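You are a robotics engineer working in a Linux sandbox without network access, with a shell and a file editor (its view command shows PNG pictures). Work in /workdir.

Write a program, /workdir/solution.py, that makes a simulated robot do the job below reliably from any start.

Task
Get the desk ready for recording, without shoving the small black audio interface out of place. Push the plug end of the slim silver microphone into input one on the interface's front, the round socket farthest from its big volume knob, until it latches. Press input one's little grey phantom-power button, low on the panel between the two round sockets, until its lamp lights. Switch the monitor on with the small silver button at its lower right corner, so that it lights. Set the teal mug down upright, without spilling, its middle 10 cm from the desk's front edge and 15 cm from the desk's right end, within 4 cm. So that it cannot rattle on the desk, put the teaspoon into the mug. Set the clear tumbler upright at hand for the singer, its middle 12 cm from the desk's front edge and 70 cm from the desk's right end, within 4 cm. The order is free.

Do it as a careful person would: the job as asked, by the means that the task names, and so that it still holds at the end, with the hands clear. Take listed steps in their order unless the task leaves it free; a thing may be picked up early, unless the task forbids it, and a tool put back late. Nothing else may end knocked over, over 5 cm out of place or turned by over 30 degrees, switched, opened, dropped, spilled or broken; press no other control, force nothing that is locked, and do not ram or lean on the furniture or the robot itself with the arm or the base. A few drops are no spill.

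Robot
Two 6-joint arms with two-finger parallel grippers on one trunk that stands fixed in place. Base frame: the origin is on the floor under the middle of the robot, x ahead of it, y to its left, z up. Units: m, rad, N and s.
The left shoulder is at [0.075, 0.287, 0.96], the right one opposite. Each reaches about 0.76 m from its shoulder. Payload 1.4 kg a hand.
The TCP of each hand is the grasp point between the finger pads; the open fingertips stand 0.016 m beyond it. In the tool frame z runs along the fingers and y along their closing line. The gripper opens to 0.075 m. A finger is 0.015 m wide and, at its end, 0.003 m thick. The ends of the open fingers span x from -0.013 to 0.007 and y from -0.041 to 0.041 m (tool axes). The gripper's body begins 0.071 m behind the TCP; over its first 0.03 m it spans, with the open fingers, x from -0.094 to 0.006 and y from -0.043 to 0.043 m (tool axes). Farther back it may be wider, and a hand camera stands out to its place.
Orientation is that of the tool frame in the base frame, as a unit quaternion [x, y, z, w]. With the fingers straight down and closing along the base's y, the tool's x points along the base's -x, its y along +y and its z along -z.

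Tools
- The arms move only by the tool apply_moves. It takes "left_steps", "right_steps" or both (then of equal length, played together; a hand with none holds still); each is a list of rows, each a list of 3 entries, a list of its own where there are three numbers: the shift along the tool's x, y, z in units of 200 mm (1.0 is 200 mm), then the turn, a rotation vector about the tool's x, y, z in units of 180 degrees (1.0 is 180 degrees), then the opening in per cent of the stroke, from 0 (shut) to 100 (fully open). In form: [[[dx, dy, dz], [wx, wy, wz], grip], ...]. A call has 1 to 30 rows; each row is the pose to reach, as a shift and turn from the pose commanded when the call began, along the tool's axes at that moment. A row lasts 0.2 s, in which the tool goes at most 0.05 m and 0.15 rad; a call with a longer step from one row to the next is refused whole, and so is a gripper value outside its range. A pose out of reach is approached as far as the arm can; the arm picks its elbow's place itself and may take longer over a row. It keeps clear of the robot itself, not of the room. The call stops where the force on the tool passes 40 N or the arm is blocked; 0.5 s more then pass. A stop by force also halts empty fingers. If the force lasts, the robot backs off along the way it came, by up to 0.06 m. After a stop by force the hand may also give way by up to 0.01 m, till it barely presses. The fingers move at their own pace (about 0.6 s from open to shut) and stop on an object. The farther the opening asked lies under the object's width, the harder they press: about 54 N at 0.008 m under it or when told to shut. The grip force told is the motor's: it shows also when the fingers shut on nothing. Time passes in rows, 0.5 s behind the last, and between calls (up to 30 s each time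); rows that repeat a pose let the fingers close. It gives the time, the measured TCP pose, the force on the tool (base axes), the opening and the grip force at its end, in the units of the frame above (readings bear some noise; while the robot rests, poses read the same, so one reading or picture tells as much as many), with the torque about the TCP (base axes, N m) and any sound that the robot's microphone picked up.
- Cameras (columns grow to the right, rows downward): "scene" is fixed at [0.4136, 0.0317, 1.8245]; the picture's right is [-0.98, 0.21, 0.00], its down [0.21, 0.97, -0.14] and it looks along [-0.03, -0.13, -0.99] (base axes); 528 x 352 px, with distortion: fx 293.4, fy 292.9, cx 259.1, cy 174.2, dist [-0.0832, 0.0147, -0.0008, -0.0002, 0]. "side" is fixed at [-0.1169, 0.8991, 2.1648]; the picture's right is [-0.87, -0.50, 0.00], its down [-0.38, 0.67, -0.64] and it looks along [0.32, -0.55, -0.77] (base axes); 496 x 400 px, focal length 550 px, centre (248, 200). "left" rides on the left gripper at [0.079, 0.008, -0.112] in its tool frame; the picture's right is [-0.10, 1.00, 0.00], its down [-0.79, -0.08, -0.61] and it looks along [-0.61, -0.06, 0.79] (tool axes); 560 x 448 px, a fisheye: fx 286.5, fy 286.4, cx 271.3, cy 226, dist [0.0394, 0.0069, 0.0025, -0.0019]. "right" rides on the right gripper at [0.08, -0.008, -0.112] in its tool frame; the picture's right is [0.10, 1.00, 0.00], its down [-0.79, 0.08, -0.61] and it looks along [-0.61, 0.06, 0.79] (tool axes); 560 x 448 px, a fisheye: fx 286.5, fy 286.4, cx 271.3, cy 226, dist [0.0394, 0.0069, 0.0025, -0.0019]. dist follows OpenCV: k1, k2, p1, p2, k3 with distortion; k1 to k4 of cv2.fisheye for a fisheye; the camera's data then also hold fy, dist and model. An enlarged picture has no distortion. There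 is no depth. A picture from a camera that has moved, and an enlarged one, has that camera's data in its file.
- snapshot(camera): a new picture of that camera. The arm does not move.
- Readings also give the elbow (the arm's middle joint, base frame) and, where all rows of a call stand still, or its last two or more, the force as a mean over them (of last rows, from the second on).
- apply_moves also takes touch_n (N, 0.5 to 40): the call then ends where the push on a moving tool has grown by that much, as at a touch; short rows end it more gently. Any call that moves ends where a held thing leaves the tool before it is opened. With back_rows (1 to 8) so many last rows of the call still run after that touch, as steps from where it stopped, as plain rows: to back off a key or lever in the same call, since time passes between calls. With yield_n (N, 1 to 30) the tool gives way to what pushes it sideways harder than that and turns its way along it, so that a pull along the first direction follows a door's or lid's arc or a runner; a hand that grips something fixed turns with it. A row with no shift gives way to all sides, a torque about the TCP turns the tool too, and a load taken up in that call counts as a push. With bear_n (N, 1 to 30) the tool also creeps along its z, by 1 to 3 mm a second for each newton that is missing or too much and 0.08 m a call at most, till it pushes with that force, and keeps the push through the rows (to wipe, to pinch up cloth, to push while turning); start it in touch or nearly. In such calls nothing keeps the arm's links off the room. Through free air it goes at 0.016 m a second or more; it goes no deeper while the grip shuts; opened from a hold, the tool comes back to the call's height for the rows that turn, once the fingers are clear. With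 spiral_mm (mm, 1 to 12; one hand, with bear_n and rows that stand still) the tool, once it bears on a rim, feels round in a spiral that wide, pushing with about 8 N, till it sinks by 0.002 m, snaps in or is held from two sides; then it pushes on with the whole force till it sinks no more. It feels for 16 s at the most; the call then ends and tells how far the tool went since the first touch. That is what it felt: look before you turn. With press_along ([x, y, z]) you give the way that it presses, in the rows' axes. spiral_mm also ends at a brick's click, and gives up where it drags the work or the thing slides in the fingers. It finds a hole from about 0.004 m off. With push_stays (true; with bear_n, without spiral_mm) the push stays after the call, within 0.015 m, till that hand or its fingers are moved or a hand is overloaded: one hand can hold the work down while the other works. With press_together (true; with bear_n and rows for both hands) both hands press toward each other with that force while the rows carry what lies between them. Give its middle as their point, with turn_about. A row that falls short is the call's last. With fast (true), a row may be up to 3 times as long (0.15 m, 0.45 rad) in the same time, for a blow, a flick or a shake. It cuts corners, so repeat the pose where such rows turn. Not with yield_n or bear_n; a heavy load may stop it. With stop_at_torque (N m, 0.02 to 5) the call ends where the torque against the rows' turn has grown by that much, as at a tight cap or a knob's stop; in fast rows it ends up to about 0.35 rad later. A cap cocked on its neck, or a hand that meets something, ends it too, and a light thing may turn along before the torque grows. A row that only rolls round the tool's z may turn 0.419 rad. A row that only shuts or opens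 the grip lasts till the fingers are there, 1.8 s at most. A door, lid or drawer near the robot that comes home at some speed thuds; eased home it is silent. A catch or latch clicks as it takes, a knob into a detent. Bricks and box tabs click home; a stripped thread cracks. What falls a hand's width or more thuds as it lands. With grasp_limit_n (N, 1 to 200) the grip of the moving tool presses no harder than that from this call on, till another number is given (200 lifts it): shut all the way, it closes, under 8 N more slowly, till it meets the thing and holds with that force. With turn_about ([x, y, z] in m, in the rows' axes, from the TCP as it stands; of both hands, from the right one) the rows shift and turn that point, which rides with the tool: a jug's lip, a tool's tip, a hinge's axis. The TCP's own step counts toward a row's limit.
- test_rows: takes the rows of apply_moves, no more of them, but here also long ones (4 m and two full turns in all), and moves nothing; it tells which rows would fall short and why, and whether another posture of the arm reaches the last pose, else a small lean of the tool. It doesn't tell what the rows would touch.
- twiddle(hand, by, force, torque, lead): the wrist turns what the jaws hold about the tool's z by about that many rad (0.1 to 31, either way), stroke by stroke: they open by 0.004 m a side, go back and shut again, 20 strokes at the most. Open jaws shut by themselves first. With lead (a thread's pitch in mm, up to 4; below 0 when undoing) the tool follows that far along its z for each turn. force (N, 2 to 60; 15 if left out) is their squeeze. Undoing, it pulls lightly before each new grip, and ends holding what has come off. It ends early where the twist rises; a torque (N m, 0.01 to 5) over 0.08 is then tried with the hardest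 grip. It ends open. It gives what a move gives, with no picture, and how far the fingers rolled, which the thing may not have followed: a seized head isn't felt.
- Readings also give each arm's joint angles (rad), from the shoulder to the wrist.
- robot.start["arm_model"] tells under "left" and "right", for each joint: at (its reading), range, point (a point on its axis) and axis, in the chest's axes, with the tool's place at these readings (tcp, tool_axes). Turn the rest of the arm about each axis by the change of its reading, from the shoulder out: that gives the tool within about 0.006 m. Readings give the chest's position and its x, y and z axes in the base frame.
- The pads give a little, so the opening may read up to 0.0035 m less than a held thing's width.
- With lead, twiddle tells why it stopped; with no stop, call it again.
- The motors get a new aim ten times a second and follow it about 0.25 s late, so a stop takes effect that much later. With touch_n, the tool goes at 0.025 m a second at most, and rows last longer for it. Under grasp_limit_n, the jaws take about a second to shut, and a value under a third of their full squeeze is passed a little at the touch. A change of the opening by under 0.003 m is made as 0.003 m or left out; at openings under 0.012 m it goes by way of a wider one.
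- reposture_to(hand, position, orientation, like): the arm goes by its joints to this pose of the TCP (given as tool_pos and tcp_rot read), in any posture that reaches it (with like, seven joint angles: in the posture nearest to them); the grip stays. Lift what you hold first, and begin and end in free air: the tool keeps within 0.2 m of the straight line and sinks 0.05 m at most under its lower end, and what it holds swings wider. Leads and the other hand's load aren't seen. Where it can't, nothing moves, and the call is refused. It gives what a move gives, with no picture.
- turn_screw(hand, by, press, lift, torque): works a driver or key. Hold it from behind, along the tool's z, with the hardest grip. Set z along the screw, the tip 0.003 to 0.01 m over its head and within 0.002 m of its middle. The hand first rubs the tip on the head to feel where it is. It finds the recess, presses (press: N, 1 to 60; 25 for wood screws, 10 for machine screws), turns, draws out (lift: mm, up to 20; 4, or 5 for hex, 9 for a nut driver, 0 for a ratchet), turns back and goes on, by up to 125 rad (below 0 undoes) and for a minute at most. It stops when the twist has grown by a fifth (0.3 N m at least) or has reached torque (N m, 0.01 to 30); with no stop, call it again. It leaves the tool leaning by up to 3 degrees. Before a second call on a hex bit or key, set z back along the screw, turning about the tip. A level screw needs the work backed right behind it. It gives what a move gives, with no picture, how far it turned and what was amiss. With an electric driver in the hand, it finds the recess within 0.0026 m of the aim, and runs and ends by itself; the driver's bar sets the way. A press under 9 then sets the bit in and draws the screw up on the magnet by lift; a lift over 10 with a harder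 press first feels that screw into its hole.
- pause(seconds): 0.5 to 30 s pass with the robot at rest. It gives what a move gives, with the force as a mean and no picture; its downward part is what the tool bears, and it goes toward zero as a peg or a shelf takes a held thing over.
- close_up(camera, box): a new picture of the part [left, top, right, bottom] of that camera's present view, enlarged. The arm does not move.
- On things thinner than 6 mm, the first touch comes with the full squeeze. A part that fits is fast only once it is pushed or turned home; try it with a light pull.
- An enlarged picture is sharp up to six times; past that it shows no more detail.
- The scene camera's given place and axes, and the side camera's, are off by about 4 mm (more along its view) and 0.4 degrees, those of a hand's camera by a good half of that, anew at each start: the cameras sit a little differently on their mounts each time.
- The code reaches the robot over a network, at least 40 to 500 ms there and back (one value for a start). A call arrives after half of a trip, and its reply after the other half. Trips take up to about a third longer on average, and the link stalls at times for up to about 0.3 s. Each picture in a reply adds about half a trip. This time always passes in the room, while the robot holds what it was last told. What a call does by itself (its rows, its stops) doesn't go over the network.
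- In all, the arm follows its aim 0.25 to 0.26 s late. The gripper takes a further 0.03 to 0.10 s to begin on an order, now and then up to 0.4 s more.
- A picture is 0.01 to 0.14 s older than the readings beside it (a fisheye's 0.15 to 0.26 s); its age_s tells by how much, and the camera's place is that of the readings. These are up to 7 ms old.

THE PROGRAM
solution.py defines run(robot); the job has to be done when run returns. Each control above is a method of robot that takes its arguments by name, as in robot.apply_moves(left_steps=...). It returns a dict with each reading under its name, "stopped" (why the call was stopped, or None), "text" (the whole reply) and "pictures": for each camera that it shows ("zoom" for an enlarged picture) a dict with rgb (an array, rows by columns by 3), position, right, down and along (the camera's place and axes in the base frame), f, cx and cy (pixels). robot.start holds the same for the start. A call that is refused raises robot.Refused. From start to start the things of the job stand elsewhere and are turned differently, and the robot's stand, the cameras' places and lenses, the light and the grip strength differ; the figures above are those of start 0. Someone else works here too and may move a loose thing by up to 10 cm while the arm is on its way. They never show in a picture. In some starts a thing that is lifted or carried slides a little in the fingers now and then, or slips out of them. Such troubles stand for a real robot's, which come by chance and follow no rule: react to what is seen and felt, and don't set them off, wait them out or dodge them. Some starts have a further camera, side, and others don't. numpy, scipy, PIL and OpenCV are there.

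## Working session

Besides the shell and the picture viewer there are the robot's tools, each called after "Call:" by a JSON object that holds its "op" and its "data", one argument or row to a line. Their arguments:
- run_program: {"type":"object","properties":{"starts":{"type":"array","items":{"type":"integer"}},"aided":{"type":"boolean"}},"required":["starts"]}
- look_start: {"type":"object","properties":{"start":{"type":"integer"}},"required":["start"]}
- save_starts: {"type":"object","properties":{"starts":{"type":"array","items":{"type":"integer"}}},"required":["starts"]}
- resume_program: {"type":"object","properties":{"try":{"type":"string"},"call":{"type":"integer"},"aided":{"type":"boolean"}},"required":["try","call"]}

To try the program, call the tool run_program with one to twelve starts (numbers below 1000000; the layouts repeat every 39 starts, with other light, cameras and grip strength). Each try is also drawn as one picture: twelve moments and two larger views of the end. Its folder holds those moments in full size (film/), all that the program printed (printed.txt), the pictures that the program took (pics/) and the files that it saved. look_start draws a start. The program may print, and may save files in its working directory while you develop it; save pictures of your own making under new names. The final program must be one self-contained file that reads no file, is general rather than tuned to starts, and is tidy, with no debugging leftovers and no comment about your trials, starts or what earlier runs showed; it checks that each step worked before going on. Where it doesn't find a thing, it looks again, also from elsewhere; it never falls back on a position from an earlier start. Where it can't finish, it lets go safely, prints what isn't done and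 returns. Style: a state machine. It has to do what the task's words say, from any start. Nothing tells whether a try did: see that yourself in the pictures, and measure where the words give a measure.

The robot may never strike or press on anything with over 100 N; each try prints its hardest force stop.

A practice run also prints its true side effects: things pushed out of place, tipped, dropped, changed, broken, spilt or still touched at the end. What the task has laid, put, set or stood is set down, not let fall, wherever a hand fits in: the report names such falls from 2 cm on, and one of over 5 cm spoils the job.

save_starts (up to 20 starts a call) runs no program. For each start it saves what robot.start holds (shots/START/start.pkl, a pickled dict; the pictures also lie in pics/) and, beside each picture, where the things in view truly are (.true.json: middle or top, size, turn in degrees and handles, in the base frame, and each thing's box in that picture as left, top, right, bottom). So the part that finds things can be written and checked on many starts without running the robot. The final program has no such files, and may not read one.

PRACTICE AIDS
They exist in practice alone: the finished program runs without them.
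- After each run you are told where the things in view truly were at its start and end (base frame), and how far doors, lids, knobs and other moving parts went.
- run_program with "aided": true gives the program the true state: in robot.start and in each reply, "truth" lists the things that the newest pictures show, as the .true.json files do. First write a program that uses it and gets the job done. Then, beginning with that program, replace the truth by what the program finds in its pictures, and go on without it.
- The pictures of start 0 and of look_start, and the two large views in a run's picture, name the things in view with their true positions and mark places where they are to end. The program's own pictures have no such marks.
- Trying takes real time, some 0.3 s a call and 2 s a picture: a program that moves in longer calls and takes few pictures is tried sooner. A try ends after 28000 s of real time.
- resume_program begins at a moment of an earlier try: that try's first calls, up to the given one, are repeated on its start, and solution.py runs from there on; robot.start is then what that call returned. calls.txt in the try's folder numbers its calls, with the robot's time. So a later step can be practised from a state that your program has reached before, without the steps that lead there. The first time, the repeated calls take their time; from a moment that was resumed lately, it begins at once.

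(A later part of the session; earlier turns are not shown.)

```bash
cd /workdir; cat src/36_things.py src/40_desk.py src/45_survey.py
```

```text
def greyness(flat):
    """1 where a patch is as colourless as steel, 0 where it is as warm as its wood."""
    warmth = tints(flat)[..., 1]
    return np.clip((0.85 - warmth / max(np.percentile(warmth, 70), 0.3)) / 0.4, 0, 1)


def tealness(rgb):
    red, green, blue = np.moveaxis(rgb.astype(np.float32), -1, 0)
    return np.clip(4 * (np.minimum(np.minimum(green, 1.1 * blue), 2 * green - blue) - red) / (green + red + 20), 0, 1)


def level_pose(x, y, height, yaw=0.0):
    return Pose([x, y, DESK_HEIGHT + height], turn(EZ * yaw))


class Thing:
    """A thing that rests on the desk, found by its plan and then by its edges.

    Subclasses give name, level (of the origin over the desk), radius (mm), yaws, cue, plan and edges.
    """

    grain, least_match, least_share, least_held_share = 0.7, 0.3, 0.55, 0.4

    def kernel(self, yaw):
        """Weights that add up to 1 on the plan and to -1 on a band around it."""
        def turned(x, y):
            return self.plan(x * np.cos(yaw) + y * np.sin(yaw), y * np.cos(yaw) - x * np.sin(yaw))
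        inside = drawn(self.radius + 10, self.radius + 10, turned, self.grain)
        band = np.clip(3 * cv2.GaussianBlur(inside, (0, 0), 3.5 * self.grain), 0, 1) * (inside < 0.15)
        return inside / inside.sum() - band / band.sum()

    def roughly(self, picture, area, slack):
        """Scores and poses of the best matches within an area (a pose and half sizes), best first."""
        middle, half = area
        margin, trials = self.radius + 10, []
        for rise in (-0.014, 0.0, 0.014) if slack else (0.0,):
            plane = Pose([*middle.p[:2], DESK_HEIGHT + self.level + rise], middle.R)
            flat, seen = flattened(picture, plane, *(1000 * np.array(half) + margin), self.grain)
            cue = (np.atleast_3d(self.cue(flat)) * seen[..., None]).astype(np.float32)
            for yaw in self.yaws:
                scores = cv2.matchTemplate(cue, self.kernel(yaw), cv2.TM_CCORR)
                _, score, _, place = cv2.minMaxLoc(scores)
                offset = (place - (np.array(scores.shape[::-1]) - 1) / 2) * [1, -1] / self.grain / 1000
                trials.append((score, plane @ Pose([*offset, 0], turn(EZ * yaw))))
        return [trial for trial in sorted(trials, key=lambda trial: -trial[0])[:3] if trial[0] > self.least_match]

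    def exactly(self, picture, guess, slack):
        """The pose and its share of edges; slack is 0 for a camera whose place is well known, else 1."""
        play = [0.01, 0.01, 0.0005 + 0.01 * slack, 0.005 + 0.04 * slack, 0.005 + 0.04 * slack, 0.1]
        return trace(picture, guess, self.edges, play, [0.006, 0.003, 0.0015, 0.001])

    def find(self, picture, guess, reach, slack):
        """Its pose, which is at most so far from the guess."""
        area = Pose(guess.p, np.eye(3)), (reach, reach)
        starts = [guess] + [pose for _, pose in self.roughly(picture, area, slack)]
        pose, share = max((self.exactly(picture, start, slack) for start in starts), key=lambda fit: fit[1])
        note("find", self.name, slack, share)
        if share < self.least_share:
            raise Setback(f"{self.name} is not in sight")
        return self.finished(picture, pose)

    def finished(self, picture, pose):
        return pose

    def held(self, picture, guess):
        """The pose and its share of edges, when a hand holds it about as guessed."""
        return trace(picture, guess, self.edges, [0.005, 0.003, 0.005, 0.1, 0.1, 0.05], [0.007, 0.004, 0.002, 0.001])

    def outline(self, lengths, widths, heights, change):
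        """Both long sides of a thing that lies along x."""
        return [(np.c_[lengths, side * widths, heights], side * EY, change) for side in (-1, 1)]


class Mug(Thing):
    """The origin is the middle of the rim; x points to the handle."""

    name, level, radius, yaws = "the mug", 0.095, 40, (0.0,)
    least_match, middle = 0.5, (0.008, 0, 0)
    wall, depth, weight, pinch = 0.0375, 0.089, 5.0, 0.018
    posts = np.array([[0, 0, 0, 0.040], [0.058, 0, -0.008, 0.018]])

    @staticmethod
    def cue(flat):
        """Which way edges run, whichever side of them is the brighter, wherever teal is near."""
        layers = cv2.GaussianBlur(tints(flat), (0, 0), 0.7)
        right, up = np.gradient(layers, axis=1), -np.gradient(layers, axis=0)
        ways = np.stack([(right ** 2 - up ** 2).sum(2), 2 * (right * up).sum(2)], -1)
        teal = cv2.dilate(cv2.blur(tealness(flat), (7, 7)), np.ones((101, 101), np.uint8))
        return ways * (np.clip(teal / 0.25, 0, 1) / ((right ** 2 + up ** 2).sum(2) + 0.003))[..., None]

    def kernel(self, yaw):
        ring = drawn(50, 50, lambda x, y: np.abs(np.hypot(x, y) - 38) < 1.5, self.grain)
        angle = 2 * np.arctan2(*lattice(50, 50, self.grain)[::-1])
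        return (np.stack([np.cos(angle), np.sin(angle)], -1) * (ring / ring.sum())[..., None]).astype(np.float32)

    def edges(self, eye):
        heights = np.linspace(-0.085, -0.008, 20)
        lining, out = arc(0.0383, 0, 2 * np.pi, 90)
        sides = flanks(eye, heights, 0.0398 + 0.016 * heights) if np.hypot(*eye[:2]) > 0.1 else ()
        return [(lining, -out, PALER)] + [(*flank, WARMER) for flank in sides]

    def finished(self, picture, pose):
        """Turn the pose to the handle: the side that sticks out teal, or else one that the body hides."""
        loop = np.array([[r, 0, z] for r, z in ((50, -15), (60, -19), (68, -30), (70, -45), (66, -60), (55, -72))])
        yaws = np.radians(np.arange(0, 360, 4))
        pixels = picture.pixel(pose(np.array([loop @ turn(EZ * yaw).T for yaw in yaws]) / 1000))
        ring = arc(0.041, 0, 2 * np.pi, 40)[0]
        body = np.zeros(picture.rgb.shape[:2], np.float32)
        hull = cv2.convexHull(picture.pixel(pose(np.r_[ring, ring - self.level * EZ])).clip(-5e3, 5e3).astype(np.int32))
        cv2.fillConvexPoly(body, hull, 1.0)
        hidden = (picture.sample(pixels, body) > 0.5) | ~picture.holds(pixels)
        scores = np.where(hidden, 0.2, np.minimum(tealness(picture.sample(pixels)), 0.5)).mean(1)
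        scores = sum(np.roll(scores, k) for k in (-2, -1, 0, 1, 2))
        return pose @ Pose(np.zeros(3), turn(EZ * yaws[np.argmax(scores)]))

    @staticmethod
    def spoon_lean(picture, pose):
        """The way that a spoon's handle leans on the rim, seen as a stripe across lining and rim; or None."""
        ways, skews, slopes = np.meshgrid(*map(np.radians, (range(0, 360, 3), range(-24, 25, 8), range(52, 73, 5))))
        ways, skews, slopes = ways.ravel(), skews.ravel(), slopes.ravel()
        rests = pose.p + 0.034 * np.c_[np.cos(ways), np.sin(ways), 0 * ways]
        along = np.c_[np.cos(ways + skews) * np.cos(slopes), np.sin(ways + skews) * np.cos(slopes), np.sin(slopes)]
        lines = rests[:, None] + along[:, None] * np.linspace(-0.032, 0.026, 16)[:, None]
        across = np.cross(along, unit(picture.pose.p - rests))
        end_on = np.linalg.norm(across, axis=1) < 0.55
        layers = cv2.GaussianBlur(tints(picture.rgb), (0, 0), 1.0)
        left, *middles, right = (picture.sample(picture.pixel(lines + side * unit(across)[:, None]), layers)
                                 for side in (-0.0065, -0.0016, 0, 0.0016, 0.0065))
        stripes = np.max([np.minimum(*(np.linalg.norm(middle - side, axis=2) for side in (left, right)))
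                          for middle in middles], 0) - 0.5 * np.linalg.norm(left - right, axis=2)
        steel = tealness(picture.sample(picture.pixel(lines))) < 0.3
        scores = (np.clip(stripes / 0.3, 0, 1) * steel).mean(1) * ~end_on
        note("lean", scores.max(), np.degrees([ways[scores.argmax()], skews[scores.argmax()], slopes[scores.argmax()]]))
        return ways[scores.argmax()] if scores.max() > 0.66 else None


class Tumbler(Thing):
    """The origin is the middle of the rim, which shows as a dark ring."""

    name, level, radius, yaws = "the tumbler", 0.092, 40, (0.0,)
    wall, weight, pinch, middle = 0.038, 2.5, 0.024, (0, 0, 0)
    posts = np.array([[0, 0, 0, 0.040]])

    @staticmethod
    def cue(flat):
        return np.clip(cv2.morphologyEx(tints(flat)[..., 0], cv2.MORPH_BLACKHAT, np.ones((7, 7), np.uint8)) / 0.3, 0, 1)

    @staticmethod
    def plan(x, y):
        return np.abs(np.hypot(x, y) - 38) < 1.6

    def edges(self, eye):
        ring, out = arc(1.0, 0, 2 * np.pi, 60)
        return [(ring * 0.0399, out, BRIGHTER), (ring * 0.0373, -out, BRIGHTER)]


class Spoon(Thing):
    """The origin is its middle, 7 mm over the desk; x points to the bowl."""

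    name, level, radius, yaws = "the teaspoon", 0.007, 72, np.radians(np.arange(0, 360, 4))
    LENGTHS = (-70, -68, -64, -55, -45, -30, 0, 15, 22, 26, 32, 40, 47, 55, 62, 67, 70)
    WIDTHS = (1, 3.6, 4.5, 4.6, 4.4, 4, 2.8, 2.2, 2.2, 7.5, 11.8, 14, 14.3, 13.2, 10.5, 6.5, 1)
    HEIGHTS = (-5, -5, -5.5, -5.8, -4.7, -2.5, 3.2, 5.5, 5, 4.5, 4, 3.5, 3, 2.5, 2, 1.7, 1.5)
    least_held_share = 0.2
    posts = np.array([[x, 0, 0.007, 0.006 if x < 0.03 else 0.014] for x in np.linspace(-0.065, 0.057, 11)])
    cue = staticmethod(greyness)

    def plan(self, x, y):
        return np.abs(y) < np.interp(x, self.LENGTHS, self.WIDTHS, left=0, right=0)

    def spine(self, lengths):
        """Points of its middle line at so many metres from the origin."""
        lengths = np.asarray(lengths, float)
        return np.stack([lengths, 0 * lengths, np.interp(1000 * lengths, self.LENGTHS, self.HEIGHTS) / 1000], -1)

    def edges(self, eye, first=-0.069):
        edges = []
        for lengths in (np.arange(first, 0.02, 0.003), np.arange(0.025, 0.0695, 0.0015)):
            widths = np.interp(1000 * lengths, self.LENGTHS, self.WIDTHS) / 1000
            edges += self.outline(lengths, widths, self.spine(lengths)[:, 2], WARMER)
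        return edges


class Microphone(Thing):
    """The origin is the middle of its axis; x points to the plug's end and z to the latch slot."""

    name, level, radius, yaws = "the microphone", 0.010, 82, np.radians(np.arange(0, 360, 4))
    END = Pose([0.08, 0, 0], np.c_[EZ, EY, -EX])          # the plug's end: x to the slot, z along the body
    posts = np.array([[x, 0, 0.011, 0.011] for x in np.linspace(-0.07, 0.07, 9)])
    cue = staticmethod(greyness)

    @staticmethod
    def plan(x, y):
        return np.abs(y) < np.interp(x, (-80, -38, -8, 67, 68, 80), (7, 6.6, 10, 10, 8, 8), left=0, right=0)

    def edges(self, eye):
        edges, eye = [], self.END.inverse()(eye)
        for first, last in ((0.014, 0.031), (0.046, 0.086), (0.090, 0.116), (0.120, 0.145)):
            heights = np.arange(first, last, 0.002)
            radii = np.interp(heights, [0.088, 0.118], [0.010, 0.0066])
            edges += [(line, out, ANY) for line, out in flanks(eye, heights, radii)]
        ring = arc(0.010, bearing(eye) - 1.0, bearing(eye) + 1.0, 16)[0]
        edges += [(ring + 0.032 * EZ, -EZ, BRIGHTER), (ring + 0.044 * EZ, EZ, BRIGHTER)]
        for side in (-1, 1):
            long, short = np.linspace(0.018, 0.024, 8), np.linspace(-0.002, 0.002, 5)
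            edges.append((np.outer(long, EZ) + [0.01, side * 0.003, 0], side * EY, BRIGHTER))
            edges.append((np.outer(short, EY) + [0.01, 0, 0.021 + side * 0.005], side * EZ, BRIGHTER))
        return [(self.END(line), way @ self.END.R.T, change) for line, way, change in edges]

    def marked(self, picture, pose):
        """How much darker the black band and the slot show than the steel around them."""
        near = bearing(self.END.inverse()(pose.inverse()(picture.pose.p)))
        ring = arc(0.010, near - 0.5, near + 0.5, 7)[0]
        heights = np.array([0.0335, 0.038, 0.0425, 0.0275, 0.0305, 0.0455, 0.050, 0.054])
        shades = tints(picture.sample(picture.pixel((pose @ self.END)(ring + heights[:, None, None] * EZ))))[..., 0]
        return float(shades[3:].mean() - shades[:3].mean())

    def traced(self, picture, guess, play, reaches):
        """Trace it from where along its axis, and which way round, the black band fits best."""
        starts = [guess @ Pose([x, 0, 0], np.eye(3)) for x in np.arange(-2, 2.01, 0.1) * play[0]]
        return trace(picture, max(starts, key=lambda start: self.marked(picture, start)), self.edges, play, reaches)

    def held(self, picture, guess):
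        return self.traced(picture, guess, [0.006, 0.002, 0.004, 0.2, 0.05, 0.02], [0.005, 0.003, 0.0015, 0.001, 0.001])

    def exactly(self, picture, guess, slack):
        play = [0.01, 0.01, 0.0005 + 0.01 * slack, 0.2, 0.005 + 0.04 * slack, 0.1]
        pose, share = self.traced(picture, guess, play, [0.004, 0.002, 0.001, 0.001])
        return pose, share * (self.marked(picture, pose) > 0.35)


class Interface(Thing):
    """The origin is the middle of its black lid; x points away from the robot."""

    name, level, radius, yaws = "the interface", 0.050, 130, np.radians(np.arange(-45, 46, 1.5))
    grain, least_match = 0.4, 0.6
    SOCKET = Pose([-0.0645, 0.0895, -0.0215], np.c_[-EY, EZ, -EX])
    posts = np.array([[x, y, 0.018, 0.033] for x in (-0.048, 0, 0.038) for y in np.linspace(-0.082, 0.082, 6)])

    @staticmethod
    def cue(flat):
        return greyness(flat) * np.clip(2 - 5 * flat.mean(2) / np.percentile(flat.mean(2), 70) / 2, 0, 1)

    @staticmethod
    def plan(x, y):
        return block(x, y, 135, 215)

    def find(self, picture, guess, reach, slack):
        for _, pose in self.roughly(picture, (Pose(guess.p, np.eye(3)), (reach, reach)), slack):
            return pose
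        raise Setback(f"{self.name} is not in sight")


MUG, TUMBLER, SPOON, MIC, INTERFACE = Mug(), Tumbler(), Spoon(), Microphone(), Interface()


def mosaic(pictures, plane, half_width, half_height, grain):
    """Log colours that the pictures show on a plane; NaN where none shows it."""
    whole = np.full((*lattice(half_width, half_height, grain)[0].shape, 3), np.nan, np.float32)
    for picture in pictures:
        flat, seen = flattened(picture, plane, half_width, half_height, grain)
        whole[seen] = np.log(flat[seen] + 5.0)
    return whole


def strongest_step(profile, inner, outer):
    """Where a profile rises most, comparing so many values after and before; and by how much."""
    rises = np.convolve(np.nan_to_num(profile), np.r_[np.ones(inner) / inner, -np.ones(outer) / outer], "valid")
    known = np.convolve(np.isnan(profile), np.ones(inner + outer), "valid") == 0
    return np.argmax(rises * known) + outer - 0.5, np.max(rises * known)


def desk_corner(pictures, inside):
    """The desk's front right corner, with x into the desk; inside is a point of its bare front part."""
    grain, half_width, half_height, bevel = 0.5, 620, 330, 0.017
    trials = []
    for yaw in np.radians(np.arange(-10, 10.1, 1.0)):
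        plane = level_pose(*inside[:2], 0.0, yaw) @ Pose(np.zeros(3), np.c_[EY, -EX, EZ])
        red, green, blue = np.moveaxis(mosaic(pictures, plane, half_width, half_height, grain), -1, 0)
        hues = np.stack([3 * (green - 0.6 * red - 0.4 * blue), 0.5 * (red - blue)], -1)
        row, col = np.array(red.shape) // 2
        wood = np.nanmedian(hues[row - 20:row + 20, col - 120:col + 120], (0, 1))
        likeness = np.nan_to_num(np.exp(-np.sum(((hues - wood) / [0.12, 0.09]) ** 2, -1)))
        front, sharpness = strongest_step(likeness[:row + 10, col - 150:col + 200].mean(1), 5, 5)
        trials.append((sharpness, yaw, front, plane, hues[..., 0]))
    sharpness, yaw, front, plane, olive = max(trials, key=lambda trial: trial[0])
    strip = olive[int(front) + 5:int(front) + 105, :col - 50]
    profile = np.where(np.isnan(strip).mean(0) < 0.5, np.median(np.nan_to_num(strip, nan=-1), 0), np.nan)
    end, contrast = strongest_step(profile, 8, 8)
    if sharpness < 0.25 or contrast < 0.08:
        raise Setback("the desk's edges are not in sight")
    return Pose(plane([(end - col) / grain / 1000, (row - front) / grain / 1000 + bevel, 0]), turn(EZ * yaw))


# ---------------------------------------------------------------- the desk

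GOALS = {MUG: (0.10, 0.15), TUMBLER: (0.12, 0.70)}        # from the front edge and the right end
NEAR_ENOUGH = 0.02
WITHIN_REACH = level_pose(0.44, 0.0, 0.0), (0.26, 0.52)   # an area: its middle and half sizes


class Desk:
    """Where the desk's corner and the things on it were last seen."""

    def __init__(self, corner=None, places=()):
        self.corner, self.places = corner, dict(places)

    def imagined(self, thing, pose):
        """The desk as it would be with a thing at another pose."""
        return Desk(self.corner, {**self.places, thing: pose})

    def place(self, thing):
        if thing not in self.places:
            raise Setback(f"{thing.name} is not in sight")
        return self.places[thing]

    def front_part(self):
        """The area where loose things can be."""
        if self.corner is None:
            return WITHIN_REACH
        return self.corner @ Pose([0.19, 0.48, 0], np.eye(3)), (0.20, 0.48)

    def panel(self):
        return self.place(INTERFACE) @ INTERFACE.SOCKET

    def goal(self, vessel):
        return self.corner([*GOALS[vessel], vessel.level])

    def at_goal(self, vessel):
        return vessel in self.places and flat_distance(self.places[vessel](vessel.middle), self.goal(vessel)) < NEAR_ENOUGH

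    def spoon_in_mug(self):
        return SPOON in self.places and self.places[SPOON].p[2] > DESK_HEIGHT + 0.04

    def margin(self, points):
        """How far the outermost of these points lies inside the desk's edges."""
        return float(self.corner.inverse()(np.atleast_2d(points))[:, :2].min())

    def clearance(self, points, without=(), radii=0.0):
        """The least distance from these points to the things on the desk."""
        least = 1.0
        for thing, pose in self.places.items():
            if thing not in without:
                offsets = np.atleast_2d(points)[:, None] - pose(thing.posts[:, :3])
                beside = np.hypot(offsets[..., 0], offsets[..., 1]) - thing.posts[:, 3] - np.reshape(radii, (-1, 1))
                over = offsets[..., 2]
                outside = np.hypot(np.maximum(beside, 0), np.maximum(over, 0))
                least = min(least, np.min(outside + np.minimum(np.maximum(beside, over), 0)))
        return float(least)

    def room(self, thing, pose, without=()):
        """The least distance from a thing at a pose to the others."""
        feet = pose(thing.posts[:, :3] * [1, 1, 0] - thing.level * EZ)
        return self.clearance(feet, (thing, *without), thing.posts[:, 3])

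    def hand_room(self, pose, opening, without=()):
        """The least distance from a hand to the things, and from its housing to the desk."""
        return min(self.clearance(pose(hand_shape(opening)), without), pose(HOUSING)[:, 2].min() - DESK_HEIGHT - 0.005)


# ---------------------------------------------------------------- looking at the desk

def upright(pose, thing):
    """The pose of a thing that rests on the desk, without its tilt and height errors."""
    return level_pose(*pose.p[:2], thing.level, bearing(pose.R[:, 0]))


def look_at(rig, camera, thing, pose, reach=0.035):
    """A resting thing's pose, from an enlarged picture of the place where it should be."""
    picture = rig.close_up(camera, pose(thing.posts[:, :3]), reach + thing.posts[:, 3].max())
    return thing.find(picture, pose, reach, slack=int(camera in rig.arms))


def calibrate(rig, arm):
    """Find where the hand's camera sits, by the open fingertips; against another background if need be."""
    for swing in (0.0, 0.25, -0.25, 0.5):
        arm.opening = STROKE
        arm.glide(arm.rest_pose.nudged(np.r_[0, 0, 0, 0, 0, -arm.sign * swing]), rest=3)
        picture = rig.close_up(arm.side, arm.pose([[0.005, -0.04, 0.013], [0.005, 0.04, 0.013]]), 0.016)
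        offset = camera_offset(picture, arm.pose, arm.width)
        note("cal", arm.side, swing, offset)
        if offset is not None:
            arm.mount = arm.mount.shifted(offset)
            break
    arm.glide(arm.rest_pose)


class Overview:
    """What one camera sees of the desk. Its wide pictures are taken only when they are needed."""

    def __init__(self, rig, camera):
        self.rig, self.camera, self.taken = rig, camera, []

    @property
    def pictures(self):
        if not self.taken:
            middle, (depth, width) = WITHIN_REACH
            for y in (-0.65 * width, 0.0, 0.65 * width):
                with suppress(Setback):
                    box = [[dx, y + dy, z] for dx in (-depth, depth) for dy in (-0.23, 0.23) for z in (0, 0.09)]
                    self.taken.append(self.rig.close_up(self.camera, middle(box)))
        return self.taken

    def candidates(self, thing, area, last_seen):
        if last_seen is not None:
            yield last_seen
        tried, slack = [], int(self.camera in self.rig.arms)
        trials = [trial for picture in self.pictures for trial in thing.roughly(picture, area, slack)]
        for _, pose in sorted(trials, key=lambda trial: -trial[0]):
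            if all(flat_distance(pose.p, place) > 0.02 for place in tried):
                tried.append(pose.p)
                yield pose

    def seek(self, thing, area, last_seen):
        for pose in self.candidates(thing, area, last_seen):
            with suppress(Setback):
                return upright(look_at(self.rig, self.camera, thing, pose), thing)
        return None


def overviews(rig):
    """Views of the desk from the fixed cameras, and then from the hands."""
    for camera in ("scene", "side"):
        if camera in rig.robot.start["pictures"]:
            yield Overview(rig, camera)
    for arm in (rig.right, rig.left):
        arm.opening = STROKE
        arm.travel(Pose([0.30, arm.sign * 0.2, DESK_HEIGHT + 0.30], tool_turn(0, 30 * DEGREE)))
        yield Overview(rig, arm.side)
        arm.park()


def survey(rig, desk, things):
    """Find these things anew, and once the desk's corner; what no camera shows is forgotten."""
    missing = {thing: desk.places.pop(thing, None) for thing in things}
    for view in overviews(rig):
        for thing, last_seen in list(missing.items()):
            pose = view.seek(thing, desk.front_part(), last_seen)
            note("survey", view.camera, thing, pose)
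            if pose is not None:
                desk.places[thing] = pose
                del missing[thing]
            if thing is INTERFACE and desk.corner is None and pose is not None:
                try:
                    desk.corner = desk_corner(view.pictures, pose([-0.15, 0, 0]))
                    note("corner", view.camera, desk.corner)
                except Setback:
                    missing[INTERFACE] = pose
        if not missing:
            break
    for arm in rig.arms.values():
        arm.park()
```

```bash
cd /workdir; cat src/50_carrying.py src/55_spoon.py src/60_buttons.py
```

```text
# ---------------------------------------------------------------- carrying

PINCH_OPENING = 0.026


def look_in_hand(rig, arm, thing, grip):
    """Where a held thing sits in the tool's axes; grip is where it sat before."""
    if not arm.holds:
        raise Setback(f"{thing.name} is not in the hand")
    guess = arm.pose @ grip
    picture = rig.close_up(arm.side, guess(thing.posts[:, :3]), 0.012 + thing.posts[:, 3].max())
    pose, share = thing.held(picture, guess)
    note("held", thing, share, guess.inverse()(pose.p) * 1e3, np.degrees(turn_of(guess.R.T @ pose.R)).round(0), arm.width)
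    if share < thing.least_held_share:
        raise Setback(f"{thing.name} has slipped in the hand")
    return arm.pose.inverse() @ pose


def low_way(desk, arm, thing, grip, start, end, without=()):
    """The lowest straight way for the hand that takes a held thing from one pose to another, or None."""
    count = int(max(start.gap(end)[0] / 0.02, start.gap(end)[1] / 0.1)) + 2
    for height in (0.015, 0.035, 0.06, 0.09, 0.12):
        poses = [start.toward(end, share).shifted(height * EZ) for share in np.linspace(0, 1, count)]
        hands = [pose @ grip.inverse() for pose in poses]
        if all(desk.room(thing, pose, without) > 0.008 and desk.hand_room(hand, 0.02, (thing, *without)) > 0.008
               for pose, hand in zip(poses, hands)) and arm.reaches(*hands):
            return hands
    return None


def lay_down(arm, pose, opening):
    """Lower the hand onto a pose until it feels the desk, let go and rise."""
    arm.step_to(pose.shifted(0.012 * EZ))
    arm.touch_down(0.036)
    arm.relax()
    arm.grip(opening)
    arm.glide(arm.aim.shifted(0.04 * EZ), speed=0.05)


# ---------------------------------------------------------------- the mug and the tumbler, pinched by their walls

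def off_handle(vessel, tool):
    """Whether a grip, given in the vessel's axes, keeps clear of its handle."""
    return vessel is not MUG or abs(bearing(tool(TIP))) > 50 * DEGREE


def rim_grips(desk, arm, vessel):
    """Tool poses in the vessel's axes that pinch its wall, the handiest first."""
    pose = desk.place(vessel)
    natural, options = arm.outward(pose.p) - bearing(pose.R[:, 0]), []
    for swing in np.arange(-75, 76, 15):
        for pitch in (22, 10, 34, 0, 45):
            for side in (-1, 1):
                R = tool_turn(natural + swing * DEGREE, pitch * DEGREE)
                tool = Pose(side * vessel.wall * R[:, 1] - vessel.pinch * EZ - R @ TIP, R)
                room = desk.hand_room(pose @ tool, PINCH_OPENING, (vessel,))
                if room > 0.005 and all(off_handle(vessel, Pose(0 * EZ, turn(EZ * a)) @ tool) for a in (-0.3, 0.3)):
                    options.append((abs(swing) + 1.5 * abs(pitch - 22) + 3000 * max(0.025 - room, 0), tool))
    return [tool for _, tool in sorted(options, key=lambda option: option[0])]


def plan_move(rig, desk, vessel, spot):
    """An arm and a grip that take a vessel's middle to a spot, and the pose that it ends in; or None."""
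    start = desk.place(vessel)
    riders = (SPOON,) if vessel is MUG and desk.spoon_in_mug() else ()
    for arm in sorted(rig.arms.values(), key=lambda arm: flat_distance(arm.chain.base, spot)):
        for tool in rim_grips(desk, arm, vessel):
            if not arm.reaches(*((start @ tool).shifted(rise * EZ) for rise in (0, 0.04, 0.09))):
                continue
            for spin in (0.0, -0.4, 0.4, -0.8, 0.8):
                R = turn(EZ * spin) @ start.R
                end = Pose(spot - R @ vessel.middle, R)
                if (desk.room(vessel, end, riders) > 0.005 and arm.reaches(end @ tool, (end @ tool).shifted(0.05 * EZ))
                        and desk.hand_room(end @ tool, PINCH_OPENING, (vessel, *riders)) > 0.008):
                    way = low_way(desk, arm, vessel, tool.inverse(), start, end, riders)
                    if way:
                        return arm, tool, end, way
    return None


def pinch_vessel(rig, arm, vessel, known, tool):
    """Close the fingers on its wall. Gives how far from its known place the hand has found it."""
    arm.opening = STROKE
    arm.travel((known @ tool).shifted(0.09 * EZ))
    seen = look_at(rig, arm.side, vessel, known)
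    if not off_handle(vessel, seen.inverse() @ Pose(seen.p, known.R) @ tool):
        raise Setback(f"{vessel.name} has been turned")
    arm.opening = PINCH_OPENING
    arm.step_to(Pose(seen.p, known.R) @ tool.shifted(0.045 * EZ), speed=0.08)
    seen = Pose(look_at(rig, arm.side, vessel, seen, 0.012).p, known.R)
    arm.step_to(seen @ tool.shifted((vessel.pinch + 0.008) * EZ))
    arm.step_to(seen @ tool, speed=0.03)
    note("pinch", (seen @ tool).inverse()(arm.pose.p) * 1e3, (seen.p - known.p) * 1e3)
    if arm.pose.p[2] > (seen @ tool).p[2] + 0.008:
        raise Setback(f"the fingers do not get astride the wall of {vessel.name}")
    arm.poise()
    arm.grip(0.0, grasp_limit_n=45)
    return seen.p - known.p


def stand_vessel(arm, vessel, grip, start):
    """Set it down under the hand, as upright and as low as it stood at the start, and let go."""
    here = arm.pose @ grip
    down = Pose([*here.p[:2], start.p[2]], turn(EZ * (bearing(here.R[:, 0]) - bearing(start.R[:, 0]))) @ start.R)
    hand = down @ grip.inverse()
    arm.follow([hand.shifted(0.004 * EZ)], speed=0.025)
    arm.lean(np.zeros(3), down.p, hand.shifted(-0.003 * EZ), speed=0.02)
    note("down", (arm.pose.p - hand.p) * 1e3)
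    arm.grip(PINCH_OPENING)
    arm.glide(arm.aim.shifted((vessel.pinch + 0.025) * EZ), speed=0.05)


def move_vessel(rig, desk, vessel, plan):
    arm, tool, end, way = plan
    known = desk.places[vessel]
    offset = pinch_vessel(rig, arm, vessel, known, tool)
    grip = tool.inverse()
    start = arm.pose @ grip
    try:
        grip = look_in_hand(rig, arm, vessel, grip)
        start = arm.pose @ grip
        # The offset is partly the hand's own error, which it will have at the other end too.
        shifts = np.linspace(offset, np.r_[np.clip(offset[:2], -0.008, 0.008), offset[2]], len(way))
        way = [hand.shifted(shift) for hand, shift in zip(way, shifts)]
        arm.lean(vessel.weight * EZ, start.p - 0.05 * EZ, speed=0.03)
        for _ in range(2):
            arm.step_to(way[0], speed=0.03)
        arm.follow(way, speed=0.07, spin=0.25, rest=1)
        desk.places[vessel] = end
        if vessel is MUG and desk.spoon_in_mug():
            desk.places[SPOON] = end @ known.inverse() @ desk.places[SPOON]
        grip = look_in_hand(rig, arm, vessel, grip)
    finally:
        arm.pressing = False
        if arm.holds:
            stand_vessel(arm, vessel, grip, start)


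def plan_making_room(rig, desk, possible):
    """A vessel, and a plan to move it, after which possible(desk) would be true; or None."""
    steps = sorted(product((0.0, 0.05, 0.1), (0.0, -0.05, 0.05, -0.1, 0.1)), key=lambda step: np.hypot(*step))
    for (ahead, aside), vessel in product(steps, GOALS):
        if vessel in desk.places:
            spot = desk.goal(vessel) + desk.corner.R @ [ahead, aside, 0]
            plan = desk.margin(spot) > 0.06 and plan_move(rig, desk, vessel, spot)
            if plan and possible(desk.imagined(vessel, plan[2])):
                return vessel, plan
    return None


# ---------------------------------------------------------------- the teaspoon, pinched across its handle

SPOON_SLOPE = 66 * DEGREE


def handle_grip(along, yaw, pitch, lean):
    """The tool's pose in the spoon's axes, with the fingers' ends on the desk astride the handle."""
    R = turn(EX * lean * DEGREE) @ tool_turn(yaw, pitch * DEGREE)
    tool = Pose(SPOON.spine(along) - R @ TIP, R)
    return tool.shifted(R[:, 2] * -(tool(hand_shape(PINCH_OPENING))[:, 2].min() + SPOON.level) / R[2, 2])


def can_pinch(desk, arm, spoon, tool):
    pose = spoon @ tool
    ends = pose([[x, y, TIP[2]] for x in (-0.005, 0.005) for y in (-0.016, 0.016)])
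    return (desk.margin(ends) > 0.012 and desk.hand_room(pose, PINCH_OPENING, (SPOON,)) > 0.012
            and arm.reaches(pose, pose.shifted(0.035 * EZ), pose.shifted(0.07 * EZ)))


def dipping_grip(desk, arm, spoon):
    """A grip near the handle's end, with the bowl on the camera's side, so that it can be hung into the mug."""
    for pitch, along in product((-15, -8, 0, 6), (-0.038, -0.031)):
        tool = handle_grip(along, np.pi, pitch, 0)
        if can_pinch(desk, arm, spoon, tool):
            return tool
    return None


def dipped(mug, away):
    """The spoon's pose with its bowl on the mug's bottom and its handle sloping up and away."""
    R = turn(EZ * (away + np.pi)) @ turn(EY * SPOON_SLOPE)
    return Pose(mug.p - 0.015 * heading(away) - MUG.depth * EZ - R @ SPOON.spine(0.07), R)


def plan_dipping(rig, desk):
    """An arm, its grip, the way the handle is to point and a pose from which the mug can be seen; or None."""
    arm, mug = rig.right, desk.place(MUG)
    tool = dipping_grip(desk, arm, desk.place(SPOON))
    for swing in np.radians([0, 15, -15, 30, -30, 45, -45, 60, -60]) if tool else ():
        away = arm.outward(mug.p) + swing
        hand = dipped(mug, away) @ tool
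        column = [hand.shifted(rise * EZ - spare * heading(away)) for rise in (0, 0.05, 0.11) for spare in (0, 0.008)]
        if arm.reaches(*column) and desk.hand_room(hand, PINCH_OPENING, (MUG, SPOON)) > 0.01:
            for side in (0.06, -0.06):
                lookout = Pose(mug.p + 0.09 * EZ + side * hand.R[:, 1], tool_turn(away, 12 * DEGREE))
                if arm.reaches(lookout):
                    return arm, tool, away, lookout
    return None


def plan_turning(rig, desk):
    """An arm, a grip at the spoon's middle and a pose from which the spoon can be dipped; or None."""
    spoon = desk.place(SPOON)
    tilts = sorted(product((0, -12, 12, 24, 36), (0, -9, 9, -18, 18)), key=lambda tilt: abs(tilt[0]) + 2.5 * abs(tilt[1]))
    tools = [handle_grip(along, yaw, *tilt) for tilt, along, yaw in product(tilts, (-0.012, 0.004, -0.028), (0.0, np.pi))]
    grips = [(arm, tool) for arm in (rig.right, rig.left) for tool in tools if can_pinch(desk, arm, spoon, tool)]

    def awkwardness(spot):
        return (flat_distance(spot.p, spoon.p) + 0.03 * spoon.gap(spot)[1]
                + 0.1 * max(abs(wrap(bearing(-spot.R[:, 0]) - rig.right.outward(spot.p))) - 1.0, 0))

    def suitable(spot):
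        """Still good for dipping when the spoon ends a little off it."""
        return (desk.margin(spot(SPOON.posts[:, :3])) > 0.025 and desk.room(SPOON, spot) > 0.035
                and all(dipping_grip(desk, rig.right, spot.nudged(np.r_[-0.008, 0, 0, 0, 0, a])) for a in (-0.15, 0.15)))

    spots = [desk.corner @ Pose([x, y, SPOON.level], turn(EZ * yaw)) for x in (0.06, 0.09, 0.12, 0.15)
             for y in np.arange(0.10, 0.56, 0.05) for yaw in np.radians(np.arange(0, 360, 20))]
    spots = list(islice(filter(suitable, sorted(spots, key=awkwardness)), 30 if grips else 0))
    for (arm, tool), spot in product(grips, spots):
        if can_pinch(desk, arm, spot, tool):
            return arm, tool, spot
    return None


def pick_spoon(rig, desk, arm, tool):
    """Pinch the spoon and lift it a little. Gives the hand's pose at the pinch."""
    known = desk.places[SPOON]
    arm.opening = STROKE
    arm.travel((known @ tool).shifted(0.07 * EZ))
    seen = look_at(rig, arm.side, SPOON, known)
    if abs(wrap(bearing(seen.R[:, 0]) - bearing(known.R[:, 0]))) > 0.25:
        raise Setback("the teaspoon has been turned")
    arm.step_to((upright(seen, SPOON) @ tool).shifted((seen.p[2] - known.p[2] + 0.035) * EZ), speed=0.08)
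    seen = look_at(rig, arm.side, SPOON, seen, 0.012)
    level, pinched = upright(seen, SPOON), SPOON.spine(tool(TIP)[0])
    hand = level.shifted(seen(pinched) - level(pinched)) @ tool
    arm.opening = PINCH_OPENING
    arm.step_to(hand.shifted(0.016 * EZ))
    arm.step_to(hand.shifted(0.008 * EZ))
    arm.touch_down(0.024)
    note("touch", (arm.pose.p - hand.p) @ level.R * 1e3, (seen.p - known.p) * 1e3)
    arm.lean(-0.5 * EZ, arm.pose(TIP))
    arm.grip(0.0, grasp_limit_n=45)
    hand, arm.pressing = arm.pose, False
    arm.glide(arm.aim.shifted(0.022 * EZ), speed=0.04, rest=1)
    return hand


def turn_spoon(rig, desk, plan):
    arm, tool, spot = plan
    hand = pick_spoon(rig, desk, arm, tool)
    try:
        grip = look_in_hand(rig, arm, SPOON, tool.inverse())
        way = low_way(desk, arm, SPOON, tool.inverse(), desk.places[SPOON], spot)
        if way:
            arm.follow(way, speed=0.1, rest=1)
        else:
            arm.travel((spot @ tool).shifted(0.03 * EZ), grip(SPOON.posts[:, :3]), speed=0.12)
        hand, desk.places[SPOON] = spot @ tool, spot
    finally:
        if arm.holds:
            lay_down(arm, hand, 0.018)


def dip_spoon(rig, desk, plan):
    arm, tool, away, lookout = plan
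    pinch, grip = pick_spoon(rig, desk, arm, tool), tool.inverse()
    try:
        grip = look_in_hand(rig, arm, SPOON, grip)
        arm.travel(lookout, grip(SPOON.posts[:, :3]), speed=0.15)
        mug = look_at(rig, arm.side, MUG, desk.places[MUG])
        arm.travel((dipped(mug, away) @ grip.inverse()).shifted(0.11 * EZ), grip(SPOON.posts[:, :3]), speed=0.12)
        grip = look_in_hand(rig, arm, SPOON, grip)
        hand = dipped(mug, away) @ grip.inverse()
        for rise, speed in ((0.095, 0.05), (0.06, 0.05), (0.02, 0.05), (0.0, 0.02)):
            arm.step_to(hand.shifted(rise * EZ), speed)
        note("dip", (arm.pose.p - hand.p) * 1e3, (mug.p - desk.places[MUG].p) * 1e3, rig.snapshot(arm.side), tr("spoon"))
    except Setback:
        if arm.holds:
            arm.travel(pinch.shifted(0.04 * EZ), grip(SPOON.posts[:, :3]), speed=0.12)
            lay_down(arm, pinch, 0.018)
        raise
    arm.grip(0.022)
    arm.glide(arm.aim.shifted(0.04 * EZ - 0.02 * arm.aim.R[:, 2]), speed=0.05)


def look_into_mug(rig, desk):
    """Whether the spoon stands in the mug; its place is noted or forgotten."""
    arm, mug = rig.right, desk.place(MUG)
    desk.places.pop(SPOON, None)
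    arm.opening = STROKE
    for swing in (0.0, 0.8, -0.8):
        lookout = Pose(mug.p + 0.10 * EZ, tool_turn(arm.outward(mug.p) + swing, 15 * DEGREE))
        if arm.reaches(lookout):
            arm.travel(lookout)
            picture = rig.close_up(arm.side, mug.p, 0.085)
            away = MUG.spoon_lean(picture, MUG.find(picture, mug, 0.035, 1))
            note("in mug", away, tr("spoon"))
            if away is not None:
                desk.places[SPOON] = dipped(mug, away)
                return True
    return False


# ---------------------------------------------------------------- buttons

PHANTOM_OPENING = 0.055


class Fingering:
    """How a hand meets a face's button: its turn, and the point of it that touches, in tool axes."""

    def __init__(self, face, R, tip):
        self.face, self.R, self.tip = face, R, np.asarray(tip, float)

    def at(self, pose, gap):
        """The tool's pose with that point so far before the button of a face at a pose."""
        return Pose(pose(self.face.button + gap * EZ) - self.R @ self.tip, self.R)


def look_at_face(rig, arm, face, pose, reach=25, spread=0.15, play=0.05):
    picture = rig.close_up(arm.side, pose(np.array(face.middle) / 1000), face.extent + reach / 2000)
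    return face.find(picture, pose, reach, spread, play), picture


def press(rig, arm, fingering, pose, forces):
    """Close in on a button by sight, lean on it till it clicks and draw straight back."""
    face = fingering.face
    for gap in (0.02, 0.01):
        arm.step_to(fingering.at(pose, gap))
        pose = look_at_face(rig, arm, face, pose, 10, 0.07)[0]
        note("gap", (pose.inverse()(arm.pose(fingering.tip)) - face.button) * 1e3)
    out, rig.heard = pose.R[:, 2], ""
    arm.poise()
    try:
        arm.run_up(fingering.at(pose, 0.002), 0.01 * out)
        for force in forces:
            arm.lean(-force * out, arm.pose(fingering.tip), fingering.at(pose, -0.001), speed=0.01)
            note("press", force, (pose.inverse()(arm.pose(fingering.tip)) - face.button) * 1e3, rig.heard.strip())
            if "click" in rig.heard:
                break
    finally:
        arm.lean(np.zeros(3), arm.pose.p, arm.pose.shifted(0.008 * out), speed=0.05)
        arm.glide(arm.aim.shifted(0.025 * out), speed=0.05, rest=1)


def phantom_fingering(desk, arm):
    """The open hand lies on its side and presses with its lower finger, which passes under the gain knob."""
    panel = desk.panel()
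    for swing in (-14, -20, -26, -8):
        R = tool_turn(bearing(-panel.R[:, 2]) + swing * DEGREE, 65 * DEGREE, -90 * DEGREE)
        fingering = Fingering(PANEL, R, [0.0015, PHANTOM_OPENING / 2 + 0.0015, TIP[2]])
        poses = [fingering.at(panel, gap) for gap in (0.0, 0.045)]
        if arm.reaches(*poses) and all(
                desk.clearance(pose(hand_shape(PHANTOM_OPENING)), (INTERFACE,)) > 0.008 for pose in poses):
            return fingering
    return None


def press_phantom(rig, desk):
    """Press input one's phantom-power button. The clicks that it gives are left in rig.heard."""
    arm, panel = rig.left, desk.panel()
    fingering = phantom_fingering(desk, arm)
    if fingering is None:
        raise Setback("the hand cannot get at the phantom-power button")
    arm.opening = PHANTOM_OPENING
    arm.travel(fingering.at(panel, 0.045).shifted(0.02 * EZ))
    panel = look_at_face(rig, arm, PANEL, panel, 35, 0.2, 0.15)[0]
    press(rig, arm, fingering, panel, (0, 0.7, 1.4, 2, 2.6, 3.2, 4))
    note("pic", look_at_face(rig, arm, PANEL, panel, 10, 0.07)[1], tr("box"))


def find_bezel(rig, desk, arm):
    """Look along the back of the desk for the monitor's lower right corner."""
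    for along, height in ((0.6, 0.15), (0.6, 0.25), (0.8, 0.15), (0.4, 0.15)):
        wall = desk.corner @ Pose([0.45, along, height], np.c_[-EY, EZ, -EX])
        lookout = desk.corner @ Pose([0.24, along, height + 0.04], tool_turn(0, 55 * DEGREE))
        if arm.reaches(lookout):
            arm.travel(lookout)
            with suppress(Setback):
                picture = rig.close_up(arm.side, wall([[-0.15, -0.08, 0], [0.15, 0.08, 0]]))
                return BEZEL.find(picture, wall, 130, 0.3, 0.15)
    raise Setback(f"{BEZEL.name} is not in sight")


def monitor_fingering(arm, bezel):
    for pitch in range(65, 95, 3):
        fingering = Fingering(BEZEL, tool_turn(bearing(-bezel.R[:, 2]), pitch * DEGREE), TIP - [0.003, 0, 0])
        if arm.reaches(fingering.at(bezel, -0.006), fingering.at(bezel, 0.06)):
            return fingering
    raise Setback(f"{BEZEL.name} is out of reach")


def switch_monitor_on(rig, desk):
    """Press the monitor's button unless its lamp is lit. Gives whether the lamp is lit then."""
    arm = rig.left
    arm.opening = STROKE
    bezel = find_bezel(rig, desk, arm)
    note("bezel", (bezel.p - desk.corner.p) * 1e3, np.degrees(turn_of(bezel.R @ np.c_[-EY, EZ, -EX].T)))
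    fingering = monitor_fingering(arm, bezel)
    arm.opening = 0.0
    arm.follow([fingering.at(bezel, 0.06)], speed=0.12, rest=2)
    bezel, picture = look_at_face(rig, arm, BEZEL, bezel, play=0.1)
    note("bezel", (bezel.p - desk.corner.p) * 1e3, np.degrees(turn_of(bezel.R @ np.c_[-EY, EZ, -EX].T)))
    if not BEZEL.lit(picture, bezel):
        press(rig, arm, fingering, bezel, (0, 1, 2, 3, 4))
        bezel, picture = look_at_face(rig, arm, BEZEL, bezel)
    arm.glide(arm.aim.shifted(0.08 * bezel.R[:, 2]))
    return BEZEL.lit(picture, bezel)
```

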